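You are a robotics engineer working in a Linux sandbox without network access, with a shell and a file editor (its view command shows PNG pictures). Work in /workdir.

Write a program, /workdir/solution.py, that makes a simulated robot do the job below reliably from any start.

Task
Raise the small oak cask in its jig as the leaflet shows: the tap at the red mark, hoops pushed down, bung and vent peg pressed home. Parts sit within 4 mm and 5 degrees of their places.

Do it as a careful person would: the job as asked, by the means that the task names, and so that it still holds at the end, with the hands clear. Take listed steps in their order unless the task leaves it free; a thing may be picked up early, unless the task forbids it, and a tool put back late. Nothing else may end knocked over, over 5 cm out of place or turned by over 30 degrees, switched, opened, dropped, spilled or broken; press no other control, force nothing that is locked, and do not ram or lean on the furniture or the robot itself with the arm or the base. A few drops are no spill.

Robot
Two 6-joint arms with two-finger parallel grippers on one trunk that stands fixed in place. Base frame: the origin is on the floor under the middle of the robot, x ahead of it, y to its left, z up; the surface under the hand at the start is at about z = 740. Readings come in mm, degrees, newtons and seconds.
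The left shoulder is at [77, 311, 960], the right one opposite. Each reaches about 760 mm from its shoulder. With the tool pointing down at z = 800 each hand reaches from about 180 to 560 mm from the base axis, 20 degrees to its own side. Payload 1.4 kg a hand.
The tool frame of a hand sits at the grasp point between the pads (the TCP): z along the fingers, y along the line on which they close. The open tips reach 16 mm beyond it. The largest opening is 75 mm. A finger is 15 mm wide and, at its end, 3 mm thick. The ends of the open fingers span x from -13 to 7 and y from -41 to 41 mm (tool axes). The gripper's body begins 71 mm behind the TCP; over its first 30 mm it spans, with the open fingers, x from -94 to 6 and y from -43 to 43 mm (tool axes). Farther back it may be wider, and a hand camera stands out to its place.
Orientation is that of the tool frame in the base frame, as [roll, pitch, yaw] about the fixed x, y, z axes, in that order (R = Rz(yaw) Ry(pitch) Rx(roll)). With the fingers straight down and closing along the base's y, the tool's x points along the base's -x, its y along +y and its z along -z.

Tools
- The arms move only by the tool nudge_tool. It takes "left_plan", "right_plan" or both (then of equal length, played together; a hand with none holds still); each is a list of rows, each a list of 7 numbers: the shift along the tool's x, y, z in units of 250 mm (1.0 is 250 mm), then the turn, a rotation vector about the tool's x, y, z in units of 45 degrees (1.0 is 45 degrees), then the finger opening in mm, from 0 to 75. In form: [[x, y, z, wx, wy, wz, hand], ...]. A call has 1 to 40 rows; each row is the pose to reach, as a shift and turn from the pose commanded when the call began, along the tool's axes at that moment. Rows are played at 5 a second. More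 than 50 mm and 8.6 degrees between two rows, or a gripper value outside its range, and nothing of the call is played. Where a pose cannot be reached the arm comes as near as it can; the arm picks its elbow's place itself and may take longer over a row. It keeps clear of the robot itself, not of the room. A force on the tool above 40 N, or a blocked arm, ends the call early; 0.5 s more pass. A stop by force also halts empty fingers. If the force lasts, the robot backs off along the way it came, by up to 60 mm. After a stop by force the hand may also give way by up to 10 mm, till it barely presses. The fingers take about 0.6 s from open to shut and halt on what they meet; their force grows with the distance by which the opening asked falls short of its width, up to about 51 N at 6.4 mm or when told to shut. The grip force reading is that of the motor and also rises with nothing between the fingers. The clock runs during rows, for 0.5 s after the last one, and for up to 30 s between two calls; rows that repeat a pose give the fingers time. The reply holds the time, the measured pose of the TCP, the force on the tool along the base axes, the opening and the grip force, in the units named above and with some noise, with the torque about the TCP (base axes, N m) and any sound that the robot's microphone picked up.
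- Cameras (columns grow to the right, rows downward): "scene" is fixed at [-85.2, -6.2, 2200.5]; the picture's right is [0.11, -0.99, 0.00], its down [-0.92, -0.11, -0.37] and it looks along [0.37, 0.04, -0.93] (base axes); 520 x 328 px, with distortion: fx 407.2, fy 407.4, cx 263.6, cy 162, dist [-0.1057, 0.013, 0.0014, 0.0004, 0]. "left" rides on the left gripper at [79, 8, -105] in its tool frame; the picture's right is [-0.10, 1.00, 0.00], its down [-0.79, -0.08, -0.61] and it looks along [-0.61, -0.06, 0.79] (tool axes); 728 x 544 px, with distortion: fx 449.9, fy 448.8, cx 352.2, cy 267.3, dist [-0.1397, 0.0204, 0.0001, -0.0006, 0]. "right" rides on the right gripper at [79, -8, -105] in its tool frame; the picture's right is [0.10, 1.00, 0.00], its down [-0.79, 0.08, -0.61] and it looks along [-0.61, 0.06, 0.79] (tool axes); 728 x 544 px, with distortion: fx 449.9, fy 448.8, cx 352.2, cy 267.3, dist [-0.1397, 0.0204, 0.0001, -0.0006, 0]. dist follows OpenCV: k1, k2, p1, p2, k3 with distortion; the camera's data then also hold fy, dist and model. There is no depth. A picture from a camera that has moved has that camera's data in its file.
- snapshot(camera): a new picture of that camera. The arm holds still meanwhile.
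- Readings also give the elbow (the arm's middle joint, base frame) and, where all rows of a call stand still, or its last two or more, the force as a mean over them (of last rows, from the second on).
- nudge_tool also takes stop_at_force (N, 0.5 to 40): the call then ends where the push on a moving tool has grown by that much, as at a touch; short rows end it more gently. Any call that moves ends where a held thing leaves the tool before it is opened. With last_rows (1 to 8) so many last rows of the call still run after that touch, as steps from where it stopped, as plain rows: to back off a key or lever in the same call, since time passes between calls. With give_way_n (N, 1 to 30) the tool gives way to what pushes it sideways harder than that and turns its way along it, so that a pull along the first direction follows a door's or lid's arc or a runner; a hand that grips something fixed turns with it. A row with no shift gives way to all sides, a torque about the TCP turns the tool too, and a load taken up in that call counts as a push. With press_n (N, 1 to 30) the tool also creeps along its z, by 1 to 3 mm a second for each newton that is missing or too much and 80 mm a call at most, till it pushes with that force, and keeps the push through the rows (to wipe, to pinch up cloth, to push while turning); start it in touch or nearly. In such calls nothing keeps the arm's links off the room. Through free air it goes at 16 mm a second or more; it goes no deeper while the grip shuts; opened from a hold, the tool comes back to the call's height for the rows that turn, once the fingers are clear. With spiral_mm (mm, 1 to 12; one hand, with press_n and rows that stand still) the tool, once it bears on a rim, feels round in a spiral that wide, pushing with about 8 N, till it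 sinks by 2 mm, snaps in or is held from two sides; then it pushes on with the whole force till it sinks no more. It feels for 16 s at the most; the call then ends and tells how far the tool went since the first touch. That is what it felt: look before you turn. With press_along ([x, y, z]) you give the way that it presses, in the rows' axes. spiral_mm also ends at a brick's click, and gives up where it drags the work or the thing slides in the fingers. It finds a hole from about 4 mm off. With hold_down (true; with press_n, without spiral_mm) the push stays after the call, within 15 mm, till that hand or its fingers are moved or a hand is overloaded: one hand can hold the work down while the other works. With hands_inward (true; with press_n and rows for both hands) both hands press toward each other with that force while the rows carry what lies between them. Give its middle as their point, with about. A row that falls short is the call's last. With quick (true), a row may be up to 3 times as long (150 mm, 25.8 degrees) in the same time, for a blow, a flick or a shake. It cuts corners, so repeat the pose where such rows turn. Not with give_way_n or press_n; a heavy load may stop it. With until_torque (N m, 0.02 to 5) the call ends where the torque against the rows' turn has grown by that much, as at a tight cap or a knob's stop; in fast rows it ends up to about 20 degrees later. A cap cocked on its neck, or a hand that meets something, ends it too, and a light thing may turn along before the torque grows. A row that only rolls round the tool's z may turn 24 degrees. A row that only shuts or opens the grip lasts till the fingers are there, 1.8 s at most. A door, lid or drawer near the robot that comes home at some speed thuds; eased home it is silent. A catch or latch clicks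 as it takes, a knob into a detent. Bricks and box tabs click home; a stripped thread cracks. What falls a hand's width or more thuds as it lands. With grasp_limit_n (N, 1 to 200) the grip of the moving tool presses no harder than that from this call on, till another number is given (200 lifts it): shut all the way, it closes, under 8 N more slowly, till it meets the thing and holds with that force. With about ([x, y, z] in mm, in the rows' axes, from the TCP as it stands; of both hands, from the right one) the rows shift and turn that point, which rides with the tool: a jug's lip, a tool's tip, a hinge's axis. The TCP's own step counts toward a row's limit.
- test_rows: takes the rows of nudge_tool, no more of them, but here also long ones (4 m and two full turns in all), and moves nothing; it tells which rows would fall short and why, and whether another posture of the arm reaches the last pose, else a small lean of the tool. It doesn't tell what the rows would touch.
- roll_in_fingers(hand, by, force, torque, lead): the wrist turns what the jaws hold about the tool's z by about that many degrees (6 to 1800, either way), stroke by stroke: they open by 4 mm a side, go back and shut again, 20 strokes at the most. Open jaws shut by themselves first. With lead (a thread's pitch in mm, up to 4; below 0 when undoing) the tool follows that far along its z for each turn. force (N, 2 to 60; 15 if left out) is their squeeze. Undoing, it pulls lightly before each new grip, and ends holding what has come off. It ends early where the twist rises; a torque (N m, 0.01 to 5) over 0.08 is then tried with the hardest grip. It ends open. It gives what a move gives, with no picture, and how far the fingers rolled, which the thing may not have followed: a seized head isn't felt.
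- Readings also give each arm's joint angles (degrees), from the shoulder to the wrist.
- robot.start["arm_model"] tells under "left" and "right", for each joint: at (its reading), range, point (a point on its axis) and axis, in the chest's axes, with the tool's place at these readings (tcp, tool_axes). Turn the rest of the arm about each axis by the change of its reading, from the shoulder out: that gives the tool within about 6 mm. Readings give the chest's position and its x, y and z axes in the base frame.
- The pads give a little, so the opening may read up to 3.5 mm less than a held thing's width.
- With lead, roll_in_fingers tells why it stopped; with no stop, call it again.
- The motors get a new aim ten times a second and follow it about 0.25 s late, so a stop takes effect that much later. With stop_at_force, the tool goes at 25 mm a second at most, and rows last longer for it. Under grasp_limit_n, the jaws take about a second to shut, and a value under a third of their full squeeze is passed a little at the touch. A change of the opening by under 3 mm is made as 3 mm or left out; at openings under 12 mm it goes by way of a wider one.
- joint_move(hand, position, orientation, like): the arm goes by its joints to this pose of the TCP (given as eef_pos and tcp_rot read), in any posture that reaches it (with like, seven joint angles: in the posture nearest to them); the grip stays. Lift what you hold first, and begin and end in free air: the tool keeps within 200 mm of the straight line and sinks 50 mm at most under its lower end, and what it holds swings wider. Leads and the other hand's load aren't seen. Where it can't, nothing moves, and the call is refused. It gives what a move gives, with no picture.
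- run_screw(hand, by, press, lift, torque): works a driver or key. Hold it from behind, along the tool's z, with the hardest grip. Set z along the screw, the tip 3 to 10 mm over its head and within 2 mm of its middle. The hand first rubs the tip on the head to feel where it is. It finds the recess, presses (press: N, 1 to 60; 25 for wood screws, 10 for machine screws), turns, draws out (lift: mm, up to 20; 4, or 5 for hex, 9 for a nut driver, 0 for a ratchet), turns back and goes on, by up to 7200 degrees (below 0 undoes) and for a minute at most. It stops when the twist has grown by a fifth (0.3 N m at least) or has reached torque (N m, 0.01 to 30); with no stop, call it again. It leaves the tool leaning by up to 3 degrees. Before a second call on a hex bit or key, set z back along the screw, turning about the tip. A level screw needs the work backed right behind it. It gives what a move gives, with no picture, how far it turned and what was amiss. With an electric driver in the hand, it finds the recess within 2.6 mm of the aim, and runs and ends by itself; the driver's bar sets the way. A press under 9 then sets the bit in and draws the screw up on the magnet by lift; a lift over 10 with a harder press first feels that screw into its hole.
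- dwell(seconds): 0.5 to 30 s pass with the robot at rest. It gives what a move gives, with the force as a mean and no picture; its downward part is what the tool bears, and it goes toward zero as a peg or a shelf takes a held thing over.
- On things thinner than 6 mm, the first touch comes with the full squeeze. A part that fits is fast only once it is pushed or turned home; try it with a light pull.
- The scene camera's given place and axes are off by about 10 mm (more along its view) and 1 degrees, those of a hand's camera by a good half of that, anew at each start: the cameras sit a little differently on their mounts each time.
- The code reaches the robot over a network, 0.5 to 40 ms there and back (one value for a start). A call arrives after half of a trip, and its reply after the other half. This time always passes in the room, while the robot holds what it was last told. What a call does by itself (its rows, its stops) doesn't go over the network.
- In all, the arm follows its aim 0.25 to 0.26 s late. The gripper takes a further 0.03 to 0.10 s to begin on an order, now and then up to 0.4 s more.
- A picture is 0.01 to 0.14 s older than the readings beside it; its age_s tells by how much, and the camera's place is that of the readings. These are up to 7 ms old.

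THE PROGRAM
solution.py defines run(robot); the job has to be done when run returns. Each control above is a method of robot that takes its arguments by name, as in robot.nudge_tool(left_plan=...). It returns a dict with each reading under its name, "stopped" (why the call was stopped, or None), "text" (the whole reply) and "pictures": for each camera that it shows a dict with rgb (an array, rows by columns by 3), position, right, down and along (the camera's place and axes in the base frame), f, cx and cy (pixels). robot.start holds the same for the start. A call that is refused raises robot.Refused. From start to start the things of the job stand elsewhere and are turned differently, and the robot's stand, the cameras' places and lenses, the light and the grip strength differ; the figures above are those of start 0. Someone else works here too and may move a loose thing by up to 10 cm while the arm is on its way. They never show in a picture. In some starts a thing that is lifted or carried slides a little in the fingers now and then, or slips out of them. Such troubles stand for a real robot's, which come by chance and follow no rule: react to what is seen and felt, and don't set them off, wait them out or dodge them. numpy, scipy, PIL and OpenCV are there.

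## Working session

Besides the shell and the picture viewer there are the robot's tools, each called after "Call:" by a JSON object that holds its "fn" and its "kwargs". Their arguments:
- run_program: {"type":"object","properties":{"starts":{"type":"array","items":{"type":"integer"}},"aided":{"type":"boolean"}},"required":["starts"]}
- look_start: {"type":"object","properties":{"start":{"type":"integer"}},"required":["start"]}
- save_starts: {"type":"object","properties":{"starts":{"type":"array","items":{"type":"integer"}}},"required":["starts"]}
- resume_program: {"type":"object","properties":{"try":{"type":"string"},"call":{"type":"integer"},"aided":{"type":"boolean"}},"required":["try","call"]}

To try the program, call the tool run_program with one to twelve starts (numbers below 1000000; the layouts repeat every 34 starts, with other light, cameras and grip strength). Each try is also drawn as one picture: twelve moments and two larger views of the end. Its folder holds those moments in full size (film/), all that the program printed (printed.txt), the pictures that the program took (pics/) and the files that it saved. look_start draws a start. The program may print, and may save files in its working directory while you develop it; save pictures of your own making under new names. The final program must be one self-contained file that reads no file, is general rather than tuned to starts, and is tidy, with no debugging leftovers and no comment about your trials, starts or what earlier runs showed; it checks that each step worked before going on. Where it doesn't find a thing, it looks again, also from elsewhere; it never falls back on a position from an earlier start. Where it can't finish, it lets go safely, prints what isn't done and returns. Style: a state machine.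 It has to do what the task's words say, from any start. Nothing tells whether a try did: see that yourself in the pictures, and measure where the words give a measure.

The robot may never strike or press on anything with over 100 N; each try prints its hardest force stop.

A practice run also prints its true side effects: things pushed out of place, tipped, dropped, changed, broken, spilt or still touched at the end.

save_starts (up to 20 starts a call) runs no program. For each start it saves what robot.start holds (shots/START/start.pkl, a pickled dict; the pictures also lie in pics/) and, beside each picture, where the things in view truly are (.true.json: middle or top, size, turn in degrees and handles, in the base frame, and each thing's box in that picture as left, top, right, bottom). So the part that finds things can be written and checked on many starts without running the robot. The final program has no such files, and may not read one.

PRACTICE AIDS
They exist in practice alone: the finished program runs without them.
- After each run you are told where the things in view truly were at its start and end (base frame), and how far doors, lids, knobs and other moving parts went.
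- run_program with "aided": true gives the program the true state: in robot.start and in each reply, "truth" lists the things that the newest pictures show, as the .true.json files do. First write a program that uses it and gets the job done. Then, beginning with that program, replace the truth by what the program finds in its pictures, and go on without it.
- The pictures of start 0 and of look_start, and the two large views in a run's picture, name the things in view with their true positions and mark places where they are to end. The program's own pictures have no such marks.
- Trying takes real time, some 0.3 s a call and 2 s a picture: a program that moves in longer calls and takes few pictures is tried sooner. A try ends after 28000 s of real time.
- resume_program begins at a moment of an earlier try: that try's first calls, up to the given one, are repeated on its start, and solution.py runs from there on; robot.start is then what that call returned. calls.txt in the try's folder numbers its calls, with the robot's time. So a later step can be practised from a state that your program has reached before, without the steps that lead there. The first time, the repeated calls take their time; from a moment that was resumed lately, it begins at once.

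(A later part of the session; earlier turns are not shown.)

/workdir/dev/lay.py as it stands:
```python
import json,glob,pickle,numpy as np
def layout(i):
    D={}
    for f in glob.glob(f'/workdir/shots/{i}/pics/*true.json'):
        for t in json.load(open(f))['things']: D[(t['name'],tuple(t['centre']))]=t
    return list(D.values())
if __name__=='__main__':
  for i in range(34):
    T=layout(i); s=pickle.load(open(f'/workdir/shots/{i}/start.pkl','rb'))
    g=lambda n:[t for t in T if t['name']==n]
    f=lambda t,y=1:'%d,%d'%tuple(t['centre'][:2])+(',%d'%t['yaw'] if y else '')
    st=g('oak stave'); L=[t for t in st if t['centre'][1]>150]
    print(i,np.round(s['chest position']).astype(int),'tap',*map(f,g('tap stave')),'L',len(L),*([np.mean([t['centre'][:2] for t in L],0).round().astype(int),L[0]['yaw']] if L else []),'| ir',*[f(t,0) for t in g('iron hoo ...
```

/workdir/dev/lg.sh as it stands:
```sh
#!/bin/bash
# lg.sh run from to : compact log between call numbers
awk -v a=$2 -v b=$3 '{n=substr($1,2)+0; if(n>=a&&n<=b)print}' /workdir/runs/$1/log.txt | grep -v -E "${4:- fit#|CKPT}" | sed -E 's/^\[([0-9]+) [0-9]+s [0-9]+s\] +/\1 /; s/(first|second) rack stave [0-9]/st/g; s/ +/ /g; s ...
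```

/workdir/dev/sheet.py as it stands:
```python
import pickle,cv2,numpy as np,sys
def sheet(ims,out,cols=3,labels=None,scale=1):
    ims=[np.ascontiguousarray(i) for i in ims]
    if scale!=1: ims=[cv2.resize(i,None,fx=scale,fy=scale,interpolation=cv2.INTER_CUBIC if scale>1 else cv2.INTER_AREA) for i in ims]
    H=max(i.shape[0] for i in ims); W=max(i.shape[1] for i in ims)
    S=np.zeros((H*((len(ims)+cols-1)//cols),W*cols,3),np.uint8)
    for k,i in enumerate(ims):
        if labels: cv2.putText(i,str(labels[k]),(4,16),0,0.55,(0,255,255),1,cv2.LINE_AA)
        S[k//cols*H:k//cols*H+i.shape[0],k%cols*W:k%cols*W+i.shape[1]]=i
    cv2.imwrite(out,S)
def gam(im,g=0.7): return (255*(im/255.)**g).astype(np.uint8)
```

Call:
{"fn": "resume_program", "kwargs": {"try": "037_start14", "call": 671, "aided": true}}

```text
start 14: the program ran to its end; ended at 1574 s after 114 calls; force stops 0; side effects: none; picture: runs/040_start14/film.png
truly, at the start (base frame, mm): tap stave middle [350.0, -60.0, 821.0], turned -76.0 degrees; oak stave middle [376.0, -107.0, 821.0], turned -76.0 degrees; oak stave middle [389.0, -157.0, 821.0], turned -76.0 degrees; oak stave middle [402.0, -208.0, 821.0], turned -76.0 degrees; oak stave middle [415.0, -258.0, 821.0], turned -76.0 degrees; oak stave middle [399.0, 483.0, 821.0], turned -67.0 degrees; oak stave middle [419.0, 435.0, 821.0], turned -67.0 degrees; oak stave middle [441.0, 387.0, 821.0], turned -67.0 degrees; oak stave middle [460.0, 339.0, 821.0], turned -67.0 degrees; oak stave middle [480.0, 291.0, 821.0], turned -67.0 degrees; iron hoop middle [635.0, 286.0, 750.0], turned -78.0 degrees; iron hoop middle [690.0, 451.0, 750.0], turned -89.0 degrees; copper hoop middle [575.0, -271.0, 748.0], turned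 -80.0 degrees; cask bottom middle [646.0, 72.0, 751.0], turned -91.0 degrees; cask head middle [592.0, -75.0, 750.0], turned -64.0 degrees; rubber bung middle [355.0, -424.0, 761.0], turned -90.0 degrees
truly, at the end (base frame, mm): tap stave middle [415.0, 92.0, 830.0], turned -92.0 degrees; oak stave middle [469.0, 32.0, 830.0], turned -19.0 degrees; oak stave middle [440.0, 127.0, 830.0], turned -127.0 degrees; oak stave middle [507.0, 31.0, 830.0], turned 17.0 degrees; oak stave middle [540.0, 54.0, 830.0], turned 54.0 degrees; oak stave middle [551.0, 91.0, 830.0], turned 90.0 degrees; oak stave middle [539.0, 127.0, 830.0], turned 127.0 degrees; oak stave middle [508.0, 149.0, 830.0], turned 162.0 degrees; oak stave middle [471.0, 149.0, 830.0], turned -161.0 degrees; oak stave middle [439.0, 54.0, 830.0], turned -55.0 degrees; iron hoop middle [489.0, 90.0, 765.0], turned -123.0 degrees; iron hoop middle [490.0, 90.0, 895.0], turned -119.0 degrees; copper hoop middle [490.0, 90.0, 855.0], turned -31.0 degrees; cask head middle [489.0, 90.0, 903.0], turned -44.0 degrees; rubber bung middle [489.0, 90.0, 914.0], turned -74.0 degrees; vent peg middle [489.0, 90.0, 934.0], turned 11.0 degrees
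```

```bash
cd /workdir/dev; r=$(ls ../runs | tail -1); echo $r; ./lg.sh $r 683 9999 ' fit#' 200| head -120
```

```text
040_start14
685 picked bung right w 23.90 q [-35.4 12. 123.7 23.4 -34.4 -59.4]
687 watch from [-215.3 74.7 117.2]
691 locate bung True [2.7 -5.4 200.] [-2.2 1.2] 9.80
693 steer [-0.7 -3.3 -3.9]
697 locate bung True [-2.7 -1.5 183.5] [0. 0.5] 10.20
698 TRUE rubber(486, 88, 936)/2 1100000000
699 CKPT hover bung
702 steer [-0.2 -0.4 -2.7]
706 locate bung True [0.4 0.1 176.4] [-1.8 -1.9] 9.90
709 steer [2.5 -0.8 7.]
710 TRUE rubber(491, 90, 938)/2 1100000000
711 bear [0. 0. -0.8] -> [-1.6 -0.9 170.8] [0.1 0.6] 10.20 w 28.20
712 TRUE rubber(488, 89, 924)/4 1100000000
713 bear [0. 0. -4.] -> [-1.7 -1.9 165.8] [0.4 0.6] 9.90 w 28.20
714 TRUE rubber(488, 89, 920)/4 1100000000
716 st [-1.3 -0.2 -9.1] F [0. 0.4 2.3] lead [-0.1 0.4 -0. 0.4 -0.6 0.4] mm [-1.8 -0.6 -4.4] w 27.90
717 TRUE rubber(488, 89, 918)/4 1000000000
718 REPLY nudge_tool None ['heard: snap']
718 st [-0.4 -1.9 -12.2] F [-1.6 -0.9 -1.2] lead [0.1 -0.1 0.8 0.2 -0.6 0.3] mm [-4.2 -0.3 -3.9] w 27.90
719 TRUE rubber(488, 89, 915)/3 1000000000
720 bear [0. 0. -0.5] -> [-0.1 -0.1 162.9] [-0.2 -0.] 10.00 w 27.90
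720 st [-0.1 -0.1 -11.1] F [-0.3 -0.8 -1.2] lead [-0.1 0.2 -0.1 0.6 -0.6 0.5] mm [-2.3 -0.4 -3.1] w 27.90
721 TRUE rubber(489, 89, 916)/3 0000000000
727 rubber(488, 89, 915)/2 1000000000
729 locate bung True [-0.5 -0.1 162.6] [-0.3 -1.2] 10.00
729 True
730 CKPT bung
733 locate peg True
736 locate peg True
738 reached peg right lean 45 skew 0 err [1.3 -0.1 0.4]
741 picked peg right w 12.40 q [-7.5 14.2 122.3 10.8 34.5 42.8]
742 watch from [-215.3 75.2 102.4]
746 locate peg True [0.8 1.6 217.2] [-5. -4.7] 100.10
748 steer [-1.7 2.4 -1.3]
752 locate peg True [-2.2 -1.6 200.4] [-0.1 0.2] 99.90
753 TRUE rubber(488, 89, 915)/2 1000000000
754 CKPT hover peg
757 steer [0.2 0.3 3.1]
761 locate peg True [-0.3 1.9 197.5] [-0.9 -0.7] 100.00
764 steer [-0.3 -0.4 4.7]
765 TRUE rubber(489, 89, 915)/3 vent(491, 90, 953)/2 0000000000
766 bear [0. 0. -0.8] -> [-1.5 1.3 187.1] [-0. -0.1] 100.00 w 12.40
767 TRUE rubber(489, 89, 915)/3 vent(490, 90, 943)/2 0000000000
768 stir [0.6 0.8 -4.7]
769 TRUE rubber(489, 89, 915)/3 vent(490, 90, 940)/2 0000000000
770 bear [0. 0. -4.] -> [-0.4 -0.7 182.5] [0.3 0.2] 100.00 w 12.40
771 TRUE rubber(489, 89, 915)/3 vent(490, 90, 940)/2 0000000000
773 REPLY nudge_tool None ['heard: snap']
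773 st [1.3 1.1 -11.1] F [-4.2 -2.7 -1.9] lead [-0.2 0.2 0. 0.7 -0.5 0.3] mm [-1.6 -2.4 -3.8] w 12.40
774 TRUE rubber(489, 90, 914)/2 vent(490, 90, 934)/2 0000000000
775 bear [0. 0. -0.5] -> [-0.3 0.4 178.2] [-0.2 -0.3] 99.90 w 12.40
775 st [0.4 0.2 -10.8] F [0.3 0.8 0.8] lead [-0.1 0.6 -0.5 1. -0.6 0.3] mm [-2. -1.1 -4.7] w 12.40
776 TRUE rubber(489, 90, 914)/2 vent(490, 90, 934)/2 0000000000
782 rubber(489, 90, 914)/2 vent(489, 90, 934)/2 0000000000
784 locate peg True [-1.2 -0.3 176.8] [1.3 0.7] 100.00
784 True
785 CKPT peg
```

```bash
cd /workdir/dev; cat world.py; echo ----; cat t15.py; echo ----; cat fake.py; echo; cat core.py | head -30
```

```text
from core import *
from lay import layout
JIGS=pickle.load(open('/workdir/dev/jigs.pkl','rb'))
def world(i):
    T=layout(i); cell=Cell(SimpleNamespace(start=pickle.load(open(f'/workdir/shots/{i}/start.pkl','rb'))))
    g=lambda n:[t for t in T if t['name']==n]
    j=JIGS[i][:2] if i not in (3,12) else (485,85)
    cell.add('jig',JIG,on_table(*j)); cell.fences.remove(cell.unseen)
    for k,t in enumerate(sorted(g('iron hoop'),key=lambda t:t['centre'][1])): cell.add('iron %d'%(k+1),IRON,on_table(*t['centre'][:2]))
    for n,m,s in (('copper','copper hoop',COPPER),('bottom','cask bottom',BOTTOM),('head','cask head',HEAD)):
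        t=g(m)[0]; cell.add(n,s,on_table(*t['centre'][:2],t['yaw']))
    t=g('rubber bung')[0]; tr=cell.add('tray',TRAY,on_table(*t['centre'][:2],t['yaw']+90,7)@inv(TRAY_SEATS['bung']))
    cell.add('bung',BUNG,tr.pose@TRAY_SEATS['bung']); cell.add('peg',PEG,tr.pose@TRAY_SEATS['peg'])
    L=[t for t in g('oak stave') if t['centre'][1]>150]; R=[t for t in g('oak stave') if t['centre'][1]<150]
    for n,S in (('rack 1',R),('rack 2',L)):
        yaw=S[0]['yaw']; c=np.mean([t['centre'][:2] for t in S],0)
        at=on_table(*c,yaw)@shift(-26*(5-len(S)),-1,0); cell.add(n,RACK,at)
        for k in range(5): cell.add(f'{n} stave {k}',TAP_STAVE if (n,k)==('rack 1',0) else STAVE,at@SOCKETS[k]).stand=cell.bodies[n]
    cell.leaflet.pose=on_table(max(740,j[0]+250),0)@turn(1,12); cell.leaflet.shape=Shape().box(0,200,j[1]-230,j[1]+200,-20,330,'unknown',False)
    for a in cell.arms.values(): a.q=np.array([18.0*(1 if a.hand=='left' else -1),-25,112,55,0,0])
    return cell
def lean(G): return np.degrees(np.arctan2(-G[2,0]*-1,-G[2,2]))
if __name__=='__main__':
  for i in range(34):
    cell=world(i); J=cell.bodies['jig'].pose; B=cell.bodies; out=[]; t=time.time()
    def go(n,targets):
        m=plan_move(cell,B[n],PINCHES[B[n].shape],targets)
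        out.append('%s:%s'%(n,'--' if m is None else '%s%d(%.1f)'%(m.arm.hand[0],lean(m.grasp).round(),m.cost))); B[n].pose=targets[0]
    go('iron 1',J@shift(0,0,14)@AROUND); go('bottom',J@shift(0,0,28)@turn(2,[90,-90]))
    for k,s in enumerate(cell.staves()): s.pose=J@shift(0,0,14)@turn(2,36*k)
    go('copper',J@shift(0,0,162)@AROUND); B['copper'].pose=J@shift(0,0,104)
    go('iron 2',J@shift(0,0,160)@AROUND); B['iron 2'].pose=J@shift(0,0,144)
    go('head',J@shift(0,0,155)@AROUND); go('bung',J@shift(0,0,163)@AROUND); go('peg',J@shift(0,0,178)@AROUND)
    print(i,' '.join(out),round(time.time()-t,1))
----
from fake import *
for i in map(int,sys.argv[1:]):
    cell=world(i); B=cell.bodies; jig=B['jig']; jig.pose=on_table(490 if jig.pose[0,3]<525 else 540 if jig.pose[0,3]<570 else 590,90); J=jig.pose; B['first iron hoop'].pose=J@shift(0,0,15); B['first iron hoop'].stand=jig; out=[]
    b=B['bottom']; TG=J@shift(0,0,29)@turn(2,[90,-90]); t=time.time()
    for k in range(3):
        m=plan_move(cell,b,PINCHES[BOTTOM],TG)
        if m: out.append('pick %d (%.1f)'%(np.degrees(np.arccos(-m.grasp[2,2])).round(),m.cost)); break
        m=plan_turn(cell,b,TG)
        if not m: out.append('NONE'); break
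        out.append('turn lean %d skew %d (%.1f)'%(np.degrees(np.arccos(-m.grasp[2,2])).round(),untwist(m.grasp@inv(m.hold))[5].round(),m.cost)); square_up(cell,m)
    print(i,J[0,3],out,round(time.time()-t,1),flush=True)
----
"""dry run: a robot that follows its commands exactly; no pictures"""
import world as W, core, sys, numpy as np, time
from core import *
G=core.__dict__
class Fake:
    def __init__(s,cell): s.cell=cell; s.clock=0; s.start=cell.robot.start
def send(self,commands,opening=None,**o):
    if opening is not None: self.opening=float(np.clip(opening,0,75))
    self.command=np.array(commands[-1]); self.q=self.command-self.sag; self.cell.robot.clock+=0.5+0.2*len(commands)
    self.width=self.opening if self.opening>1 else getattr(self,'expect',0); self.carry()
Arm.shut=lambda s,w,o=0:s.send([s.command]*5,o)
Arm.send=send; Arm.deflection=lambda s,f,p,q:np.zeros(6)
from collections import defaultdict
def look(cell,arm): cell.robot.clock+=1.2
Cell.look=look
G['locate']=lambda *a,**k:True
_bear=G['bear']
G['bear']=lambda arm,t,f,*a,**k:_bear(arm,raised(t,-3*(f[0]<0)),f,*a,**k)
_pick=G['pick']
def pick(cell,m): m.arm.expect=m.pinch.width; _pick(cell,m)
G['pick']=pick
def world(i):
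    cell=W.world(i); cell.robot=Fake(cell)
    for a in cell.arms.values(): a.command=a.q.copy()
    for o,n in (('iron 1','first iron hoop'),('iron 2','second iron hoop'),('copper','copper hoop')):
        cell.bodies[n]=cell.bodies.pop(o); cell.bodies[n].name=n
    for n in ('bung','peg'): cell.bodies[n].stand=cell.bodies['tray']
    return cell
if __name__=='__main__':
  for i in map(int,sys.argv[1:]):
    cell=world(i); jig=cell.bodies['jig']; B=cell.bodies; t=time.time(); out=[]
    B['first iron hoop'].pose=jig.pose@shift(0,0,15); B['bottom'].pose=jig.pose@shift(0,0,29)@turn(2,90); B['bottom'].stand=B['first iron hoop'].stand=jig
    try:
        while any(s.stand is not jig for s in cell.staves()):
            m=StavePlanner(cell).first_move(); out.append('%s%s%d>%d'%(m.arm.hand[0],'fst'[STAVE_PINCHES.index(m.pinch)],np.degrees(np.arccos(-m.grasp[2,2])).round(),m.slot))
            pick(cell,m); stand_in_slot(cell,m.arm,m.pinch,m.slot)
    except Trouble as e: out.append('FAIL '+str(e))
    print(i,' '.join(out),round(cell.robot.clock),round(time.time()-t),flush=True)

"""dev: load the source parts into this namespace"""
import glob as _g, os as _o, pickle, sys, time
for _f in sorted(_g.glob('/workdir/dev/src/*.py')):
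    if not _o.path.basename(_f).startswith('99'): exec(compile(open(_f).read(),_f,'exec'))
np.set_printoptions(precision=2,suppress=True,linewidth=220)
sys.path.insert(0,'/workdir/dev')
from sheet import sheet, gam
def overlay(view,bodies,scene,scale=1,crop=None,g=0.7,meas=True):
    im=gam(view.rgb[:,:,::-1],g); im=cv2.resize(im,None,fx=scale,fy=scale,interpolation=cv2.INTER_CUBIC); P=[]
    for b in bodies:
        e=expect(view,b,scene)
        if len(e.points)<2: continue
        measure(e,5); w=shares(e.offset,e.strength,1.2).sum(1); P.append(e.pixels)
        for p,ww,f in zip(e.pixels,w,e.firm):
            c=((0,255,0) if f else (255,200,0)) if ww>0.5 else ((255,0,255) if f else (0,0,255))
            cv2.circle(im,tuple((((p+0.5)*scale-0.5)*16).round().astype(int)),int(12*max(1,scale/2)),c,-1,cv2.LINE_AA,4)
    if crop and P:
        c=(np.concatenate(P).min(0)+np.concatenate(P).max(0))/2*scale
        x0=int(np.clip(c[0]-crop[0]/2,0,max(0,im.shape[1]-crop[0]))); y0=int(np.clip(c[1]-crop[1]/2,0,max(0,im.shape[0]-crop[1])))
        im=im[y0:y0+crop[1],x0:x0+crop[0]]
    return im
```

```bash
cd /workdir/dev; wc -l src/*.py; cat src/10_geom.py src/20_kin.py src/30_shape.py
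```

```text
   119 src/10_geom.py
   144 src/20_kin.py
   154 src/30_shape.py
    23 src/35_parts.py
    40 src/36_parts.py
   297 src/40_sight.py
   310 src/50_arm.py
   166 src/60_cell.py
   122 src/65_find.py
    63 src/67_survey.py
   119 src/70_grasp.py
   117 src/75_plan.py
   197 src/80_handle.py
    84 src/85_steps.py
   123 src/87_top.py
  2078 total
"""Raises the oak cask in its jig.

Lengths are mm and angles degrees unless a name says otherwise; poses are 4x4 matrices.
The file has five layers: geometry, arm models, shapes and vision, motion, and the job's state machine.
"""
import itertools
from contextlib import contextmanager, suppress
from functools import lru_cache
from types import SimpleNamespace

import cv2
import numpy as np
from scipy import ndimage
from scipy.sparse.csgraph import dijkstra
from scipy.spatial import ConvexHull
from scipy.spatial.distance import cdist
from scipy.spatial.transform import Rotation

HANDS = ("left", "right")
TABLE = 740.0
UP = np.array([0.0, 0.0, 1.0])


class Trouble(Exception):
    """A step did not go as intended; the state machine decides what to do about it."""


# ---------------------------------------------------------------- geometry

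def norm(v):
    return np.linalg.norm(v, axis=-1)


def unit(v):
    v = np.asarray(v, float)
    return v / np.maximum(norm(v), 1e-12)[..., None]


def wrap(angle, period=360.0):
    return (angle + period / 2) % period - period / 2


def shift(x, y, z):
    x, y, z = np.broadcast_arrays(x, y, z)
    T = np.zeros(x.shape + (4, 4)) + np.eye(4)
    T[..., 0, 3], T[..., 1, 3], T[..., 2, 3] = x, y, z
    return T


def turn(axis, angle):
    """Rotation about the x, y or z axis (0, 1, 2); the angle may be an array."""
    angle = np.radians(angle)
    i, j = (axis + 1) % 3, (axis + 2) % 3
    T = np.zeros(np.shape(angle) + (4, 4)) + np.eye(4)
    T[..., i, i] = T[..., j, j] = np.cos(angle)
    T[..., j, i] = np.sin(angle)
    T[..., i, j] = -np.sin(angle)
    return T


def pose(R, p):
    T = np.eye(4)
    T[:3, :3], T[:3, 3] = R, p
    return T


def inv(T):
    out = np.zeros_like(T)
    out[..., :3, :3] = np.swapaxes(T[..., :3, :3], -1, -2)
    out[..., :3, 3:] = -out[..., :3, :3] @ T[..., :3, 3:]
    out[..., 3, 3] = 1
    return out


def apply(T, points):
    """Points moved by one pose or by a stack of poses."""
    moved = np.asarray(points, float) @ np.swapaxes(T[..., :3, :3], -1, -2)
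    return moved + (T[:3, 3] if T.ndim == 2 else T[..., None, :3, 3])


def twist(x):
    """Pose from a shift and a rotation vector (six numbers, or rows of six)."""
    x = np.asarray(x, float)
    T = shift(x[..., 0], x[..., 1], x[..., 2])
    T[..., :3, :3] = Rotation.from_rotvec(np.radians(x[..., 3:])).as_matrix()
    return T


def untwist(T):
    return np.concatenate([T[..., :3, 3], np.degrees(Rotation.from_matrix(T[..., :3, :3]).as_rotvec())], -1)


def between(A, B, steps):
    """Poses on the straight way from A (left out) to B."""
    return A @ twist(np.arange(1, steps + 1)[:, None] / steps * untwist(inv(A) @ B))


def heading(v):
    return np.degrees(np.arctan2(v[..., 1], v[..., 0]))


def tilt(T):
    return np.degrees(np.arccos(np.clip(T[..., 2, 2], -1, 1)))


def on_table(x, y, yaw=0.0, z=0.0):
    return shift(x, y, TABLE + z) @ turn(2, yaw)


def ring(radius, z, count, phase=0.0):
    a = np.radians(phase) + np.arange(count) * 2 * np.pi / count
    return np.c_[radius * np.cos(a), radius * np.sin(a), np.full(count, float(z))]


def grid(*axes):
    return [g.ravel() for g in np.meshgrid(*[np.asarray(a, float) for a in axes], indexing="ij")]


DOWN = turn(1, 180.0)


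# ---------------------------------------------------------------- arm models

class Kinematics:
    """One arm as its readings see it. Joints: base, shoulder, elbow, wrist pitch, wrist yaw, roll."""

    def __init__(self, start, hand):
        model = start["arm_model"][hand]
        real = [0, 1, 3, 4, 5, 6]
        point = np.array(model["point"])[real] + start["chest position"]
        axis = unit(np.array(model["axis"])[real])
        tool = pose(np.array(model["tool_axes"]).T, np.add(model["tcp"], start["chest position"]))
        wrist = point[5] + axis[5] * ((point[4] - point[5]) @ axis[5])
        self.base = np.r_[point[0, :2], point[1, 2]]
        self.offset = norm(point[1] - self.base)
        self.links = norm(np.diff([point[1], point[2], point[3], wrist], axis=0))
        self.wrist = apply(inv(tool), wrist)
        self.limits = np.array([[-170.0, 170.0]] * 6)
        q = self.solve(tool)[0]
        sense = np.sign((self.forward(q)[2] * axis).sum(1))[:, None]
        travel = np.array(model["range"])[real] - np.array(model["at"])[real, None]
        self.limits = np.sort(q[:, None] + sense * travel, axis=1)

    def forward(self, q):
        """Tool pose, and a point and an axis for each joint; q may hold many postures."""
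        q = np.asarray(q, float)
        T = shift(*self.base) @ turn(2, q[..., 0])
        frames = [T]
        for k, step in enumerate([(self.offset, 0, 0), (0, 0, self.links[0]), (0, 0, self.links[1])]):
            T = T @ shift(*step) @ turn(1, q[..., k + 1])
            frames.append(T)
        T = T @ shift(0, 0, self.links[2]) @ turn(0, q[..., 4])
        frames += [T, T]
        points = np.stack([F[..., :3, 3] for F in frames], -2)
        axes = np.stack([F[..., :3, k] for F, k in zip(frames, (2, 1, 1, 1, 0, 2))], -2)
        return T @ turn(2, q[..., 5]) @ shift(*-self.wrist), points, axes

    def tool(self, q):
        return self.forward(q)[0]

    def jacobian(self, q):
        """Tool velocity (mm) and turn (rad) for one radian of each joint."""
        T, points, axes = self.forward(q)
        return np.r_[np.cross(axes, T[:3, 3] - points).T, axes.T]

    def solve(self, T):
        """Joint angles for tool poses, and how many degrees they keep from the nearest limit."""
        d = T[..., :3, :3] @ self.wrist + T[..., :3, 3] - self.base
        base = heading(d)
        R = turn(2, -base) @ T
        pitch = np.degrees(np.arctan2(R[..., 0, 2], R[..., 2, 2])) % 360
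        yaw = -np.degrees(np.arcsin(np.clip(R[..., 1, 2], -1, 1)))
        roll = np.degrees(np.arctan2(R[..., 1, 0], R[..., 1, 1]))
        upper, fore, hand = self.links
        out = norm(d[..., :2]) - self.offset - hand * np.sin(np.radians(pitch))
        up = d[..., 2] - hand * np.cos(np.radians(pitch))
        cosine = (out ** 2 + up ** 2 - upper ** 2 - fore ** 2) / (2 * upper * fore)
        elbow = np.arccos(np.clip(cosine, -1, 1))
        shoulder = np.arctan2(out, up) - np.arctan2(fore * np.sin(elbow), upper + fore * np.cos(elbow))
        shoulder, elbow = np.degrees(shoulder), np.degrees(elbow)
        q = np.stack([base, shoulder, elbow, pitch - shoulder - elbow, yaw, roll], -1)
        room = np.minimum(self.room(q), np.where(cosine < 1, elbow - 12, -12 - 100 * (cosine - 1)))
        return q, room

    def room(self, q):
        return np.minimum(q - self.limits[:, 0], self.limits[:, 1] - q).min(-1)


def nominal_mount(hand):
    """The hand camera's place in the tool frame as it is meant to be."""
    side = 1 if hand == "left" else -1
    axes = np.c_[[-0.0975 * side, 0.9952, 0], [-0.7873, -0.0771 * side, -0.6122], [-0.6093, -0.0597 * side, 0.7907]]
    return pose(Rotation.from_matrix(axes).as_matrix(), [79.2, 7.8 * side, -105.0])


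class Calibration:
    """Where the tool and its camera truly are for given readings.

    The unknowns are joint offsets, the camera's mount, the arm's base and the sag of four joints
    under the weight of the hand. They are found from sightings of the fingers and of the jig.
    """

    MEAN = np.r_[np.zeros(18), 0.0, 0.0, 0.45, 0.3]
    SIGMA = np.r_[1, 1.5, 1.5, 1.5, 1.5, 2, 3.3, 3.3, 6.5, 0.33, 0.33, 0.33, 6, 6, 6, 1.2, 1.2, 1.2, 0.25, 0.25, 0.4, 0.4]

    def __init__(self, kinematics, hand):
        self.kinematics, self.nominal = kinematics, nominal_mount(hand)
        self.values, self.sightings, self.mounts = self.MEAN.copy(), [], []
        self.covariance = np.diag(self.SIGMA ** 2)

    def mount(self, values=None):
        return self.nominal @ twist((self.values if values is None else values)[..., 6:12])

    def _base(self, values):
        return shift(*self.kinematics.base) @ twist(values[..., 12:18]) @ shift(*-self.kinematics.base)

    def _bend(self, q, values):
        T, points, axes = self.kinematics.forward(q)
        mass = T[..., :3, :3] @ [-40.0, 0.0, -120.0] + T[..., :3, 3]
        torque = -0.011 * np.cross(axes, mass[..., None, :] - points)[..., 2]
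        zero = 0 * values[..., :1]
        return values[..., :6] + torque * np.concatenate([zero, values[..., 18:], zero], -1)

    def tool(self, q, values=None):
        values = self.values if values is None else values
        return self._base(values) @ self.kinematics.tool(q + self._bend(q, values))

    def solve(self, T):
        """Readings at which the tool is at T, and how many degrees they keep from the nearest limit."""
        true, room = self.kinematics.solve(inv(self._base(self.values)) @ T)
        q = true - self._bend(true - self._bend(true, self.values), self.values)
        return q, np.minimum(self.kinematics.room(q), np.minimum(room + 4, q[..., 2] - 12))

    def doubt(self, q):
        """One sigma of the camera's pose at q, in the camera's frame."""
        trials = self.values + np.linalg.cholesky(self.covariance).T
        return np.sqrt((untwist(inv(self.tool(q) @ self.mount()) @ self.tool(q, trials) @ self.mount(trials)) ** 2).sum(0))

    def update(self, jig, jig_sigma):
        """Refits the unknowns, with the jig free to move on the table by jig_sigma; returns the jig's pose."""
        sigma = np.r_[self.SIGMA, jig_sigma]
        state = np.r_[(self.values - self.MEAN) / self.SIGMA, 0, 0, 0]
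        for _ in range(6):
            trials = (state + np.r_[np.zeros((1, 25)), 1e-4 * np.eye(25)]) * sigma
            values = trials[:, :22] + self.MEAN
            jigs = jig @ shift(trials[:, 22], trials[:, 23], 0) @ turn(2, trials[:, 24])
            errors = [(untwist(inv(seen) @ self.mount(values)), weight) for seen, weight in self.mounts]
            errors += [(untwist(inv(jigs @ seen) @ self.tool(q, values) @ self.mount(values)), weight)
                       for q, seen, weight in self.sightings]
            errors = [error @ weight for error, weight in errors]
            errors = np.hstack([np.zeros((26, 0))] + [error / (1 + (error[0] ** 2).sum() / 20) ** 0.5 for error in errors])
            J = (errors[1:] - errors[0]).T * 1e4
            covariance = np.linalg.inv(J.T @ J + np.eye(25))
            state = state - covariance @ (J.T @ errors[0] + state)
        self.values = self.MEAN + state[:22] * self.SIGMA
        self.covariance = covariance[:22, :22] * np.outer(self.SIGMA, self.SIGMA)
        self.misfit = np.sqrt((errors[0].reshape(-1, 6) ** 2).mean(1))
        x, y, yaw = state[22:] * jig_sigma
        return jig @ shift(x, y, 0) @ turn(2, yaw)


def weight_of(covariance, floor):
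    return np.linalg.cholesky(np.linalg.inv(covariance + np.diag(np.square(floor))))


# ---------------------------------------------------------------- shapes

# Log colour of an upright face against the table top: lightness, red over green, green over blue.
MATERIALS = {
    "table": (-0.4, 0, 0), "jig": (-0.25, -0.53, -0.12), "mark": (-0.15, 0.96, -0.03), "lid": (0.18, 0.03, 0.22),
    "pine": (0.18, -0.03, 0.12), "oak": (0.08, 0.1, 0.32), "brass": (-0.35, 0.0, 0.62), "iron": (-0.15, -0.16, -0.17),
    "copper": (-0.5, 0.36, 0.42), "rubber": (-0.12, 0.68, 0.31), "hand": (-0.45, -0.19, -0.19), "unknown": (0.7, -0.25, -0.2),
}
KIND = {name: k for k, name in enumerate(MATERIALS)}
TO_TONES = np.array([[1 / 3, 1, 0], [1 / 3, -1, 1], [1 / 3, 0, -1]])
TONES = np.array(list(MATERIALS.values()))
COLOURS = TONES @ np.linalg.inv(TO_TONES)
TOP_LIGHT = 0.4
WOODS = [KIND["lid"], KIND["pine"]]


class Shape:
    """A rigid thing made of convex blocks and of tubes along z. It serves sight and collision alike."""

    def __init__(self, spacing=7.0):
        self.spacing = spacing
        self.planes, self.kinds, self.tubes = np.zeros((0, 16, 4)), [], []
        self.edges = np.zeros((0, 4, 3))
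        self.corners = np.zeros((0, 3))

    def _cover(self, points):
        self.corners = np.r_[self.corners, points]
        low, high = self.corners.min(0), self.corners.max(0)
        self.middle, self.half = (low + high) / 2, (high - low) / 2

    def line(self, a, b, left=UP, right=-UP):
        """An edge from a to b between faces with the given normals."""
        count = int(norm(b - a) / self.spacing + 0.7)
        points = a + (b - a) * (np.arange(count)[:, None] + 0.5) / max(count, 1)
        rows = np.stack(np.broadcast_arrays(points, unit(b - a), left, right), 1)
        self.edges = np.r_[self.edges, rows]

    def block(self, corners, material, edges=True):
        corners = np.asarray(corners, float)
        hull = ConvexHull(corners)
        faces = hull.equations
        same = np.abs(faces[:, None] - faces).max(-1) < 1e-4
        first = np.unique(same.argmax(1))
        self.planes = np.r_[self.planes, faces[np.resize(first, 16)][None]]
        self.kinds.append(KIND[material])
        self._cover(corners)
        for i, k in itertools.product(range(len(faces) if edges else 0), range(3)):
            j = hull.neighbors[i, k]
            if i < j and not same[i, j]:
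                self.line(*corners[np.delete(hull.simplices[i], k)], faces[i, :3], faces[j, :3])
        return self

    def prism(self, outline, z0, z1, material, edges=True):
        return self.block([(p[0], p[1], z) for p in outline for z in (z0, z1)], material, edges)

    def box(self, x0, x1, y0, y1, z0, z1, material, edges=True):
        return self.prism([(x0, y0), (x1, y0), (x1, y1), (x0, y1)], z0, z1, material, edges)

    def tube(self, inner, outer, z0, z1, material):
        self.tubes.append((inner, outer, z0, z1, KIND[material]))
        for (radius, side), (z, lid) in itertools.product(((outer, 1), (inner, -1)), ((z1, 1), (z0, -1))):
            if radius:
                out = ring(1, 0, max(12, int(2 * np.pi * radius / self.spacing)), 1.0)
                rows = np.broadcast_arrays(out * radius + UP * z, np.cross(UP, out), out * side, UP * lid)
                self.edges = np.r_[self.edges, np.stack(rows, 1)]
        self._cover(np.r_[ring(outer, z0, 24), ring(outer, z1, 24)])
        return self

    @lru_cache(None)
    def skin(self):
        """Some seventy points spread over the edges."""
        points = self.edges[:, 0]
        chosen, far = [0], np.full(len(points), np.inf)
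        while len(chosen) < min(70, len(points)):
            far = np.minimum(far, norm(points - points[chosen[-1]]))
            chosen.append(far.argmax())
        return points[chosen]

    def outline(self, eye):
        """Points and directions of the edges that can show from the eye."""
        point, along, left, right = self.edges.transpose(1, 0, 2)
        a, b = [((eye - point) * face).sum(1) > 0 for face in (left, right)]
        keep = (a != b) | (a & ((left * right).sum(1) < 0.8))
        points, directions = [point[keep]], [along[keep]]
        for _, outer, z0, z1, _ in self.tubes:
            if norm(eye[:2]) > 1.5 * outer:
                half = np.arccos(outer / norm(eye[:2]))
                count = int((z1 - z0) / self.spacing + 0.7)
                a, z = grid(np.radians(heading(eye)) + [-half, half], z0 + (z1 - z0) * (np.arange(count) + 0.5) / max(count, 1))
                points.append(np.c_[outer * np.cos(a), outer * np.sin(a), z])
                directions.append(np.tile(UP, (len(z), 1)))
        return np.concatenate(points), np.concatenate(directions)

    def cast(self, eye, rays):
        """Depth, material and surface normal where rays from the eye first meet the shape."""
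        depth, kind, normal = np.full(len(rays), np.inf), np.zeros(len(rays), int), np.zeros((len(rays), 3))
        rays = np.where(np.abs(rays) < 1e-9, 1e-9, rays)
        ends = (self.middle - eye + np.multiply.outer([-1, 1], self.half)[:, None]) / rays
        near = np.flatnonzero(np.maximum(ends.min(0).max(1), 0) < ends.max(0).min(1))
        rays = rays[near]

        def note(t, material, facing):
            closer = (t > 0) & (t < depth[near])
            at = near[closer]
            depth[at], kind[at], normal[at] = t[closer], material, facing[closer]

        for planes, material in zip(self.planes, self.kinds) if len(near) else ():
            rate = rays @ planes[:, :3].T
            t = -(planes[:, :3] @ eye + planes[:, 3]) / np.where(np.abs(rate) < 1e-12, 1e-12, rate)
            entry = np.where(rate < 0, t, -np.inf)
            first = entry.max(1)
            note(np.where(first < np.where(rate < 0, np.inf, t).min(1), first, -1), material, planes[entry.argmax(1), :3])
        for inner, outer, z0, z1, material in self.tubes if len(near) else ():
            flat = (rays[:, :2] ** 2).sum(1)
            mid = -(rays[:, :2] @ eye[:2]) / flat
            miss = ((eye[:2] + rays[:, :2] * mid[:, None]) ** 2).sum(1)
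            wide, narrow = [np.sqrt(np.maximum(r * r - miss, 0) / flat) for r in (outer, inner)]
            lids = np.sort((np.array([z0, z1]) - eye[2]) / rays[:, 2:], axis=1)
            for a, b, side in ((mid - wide, mid - narrow, 1), (mid + narrow, mid + wide, -1)):
                t = np.maximum(a, lids[:, 0])
                wall = side * unit((eye + rays * t[:, None]) * [1, 1, 0])
                facing = np.where((t > a)[:, None], -np.sign(rays[:, 2:]) * UP, wall)
                note(np.where(t < np.minimum(b, lids[:, 1]), t, -1), material, facing)
        return depth, kind, normal

    def distance(self, points, radii):
        """Gap between spheres and the shape; never overestimated."""
        beyond = np.abs(points - self.middle) - self.half
        gap = norm(np.maximum(beyond, 0)) - radii
        near = np.flatnonzero(gap < 25)
        if len(near):
            p = points[near]
            parts = [np.full(len(p), np.inf)]
            if len(self.planes):
                parts.append((np.tensordot(p, self.planes[..., :3], (1, 2)) + self.planes[..., 3]).max(2).min(1))
            for inner, outer, z0, z1, _ in self.tubes:
                r = norm(p[:, :2])
                side = np.maximum(r - outer, inner - r if inner else -outer)
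                height = np.maximum(p[:, 2] - z1, z0 - p[:, 2])
                parts.append(np.hypot(np.maximum(side, 0), np.maximum(height, 0)) + np.minimum(np.maximum(side, height), 0))
            exact = np.min(parts, 0) - radii[near]
            gap[near] = np.where(beyond[near].max(1) > 0, np.maximum(exact, gap[near]), exact)
        return gap


class Body:
    """A shape at a pose in the room. Its stand is the rack, tray or jig that it sits in, if any."""

    stand = None

    def __init__(self, name, shape, at, stand=None):
        self.name, self.shape, self.pose, self.stand = name, shape, at, stand
```

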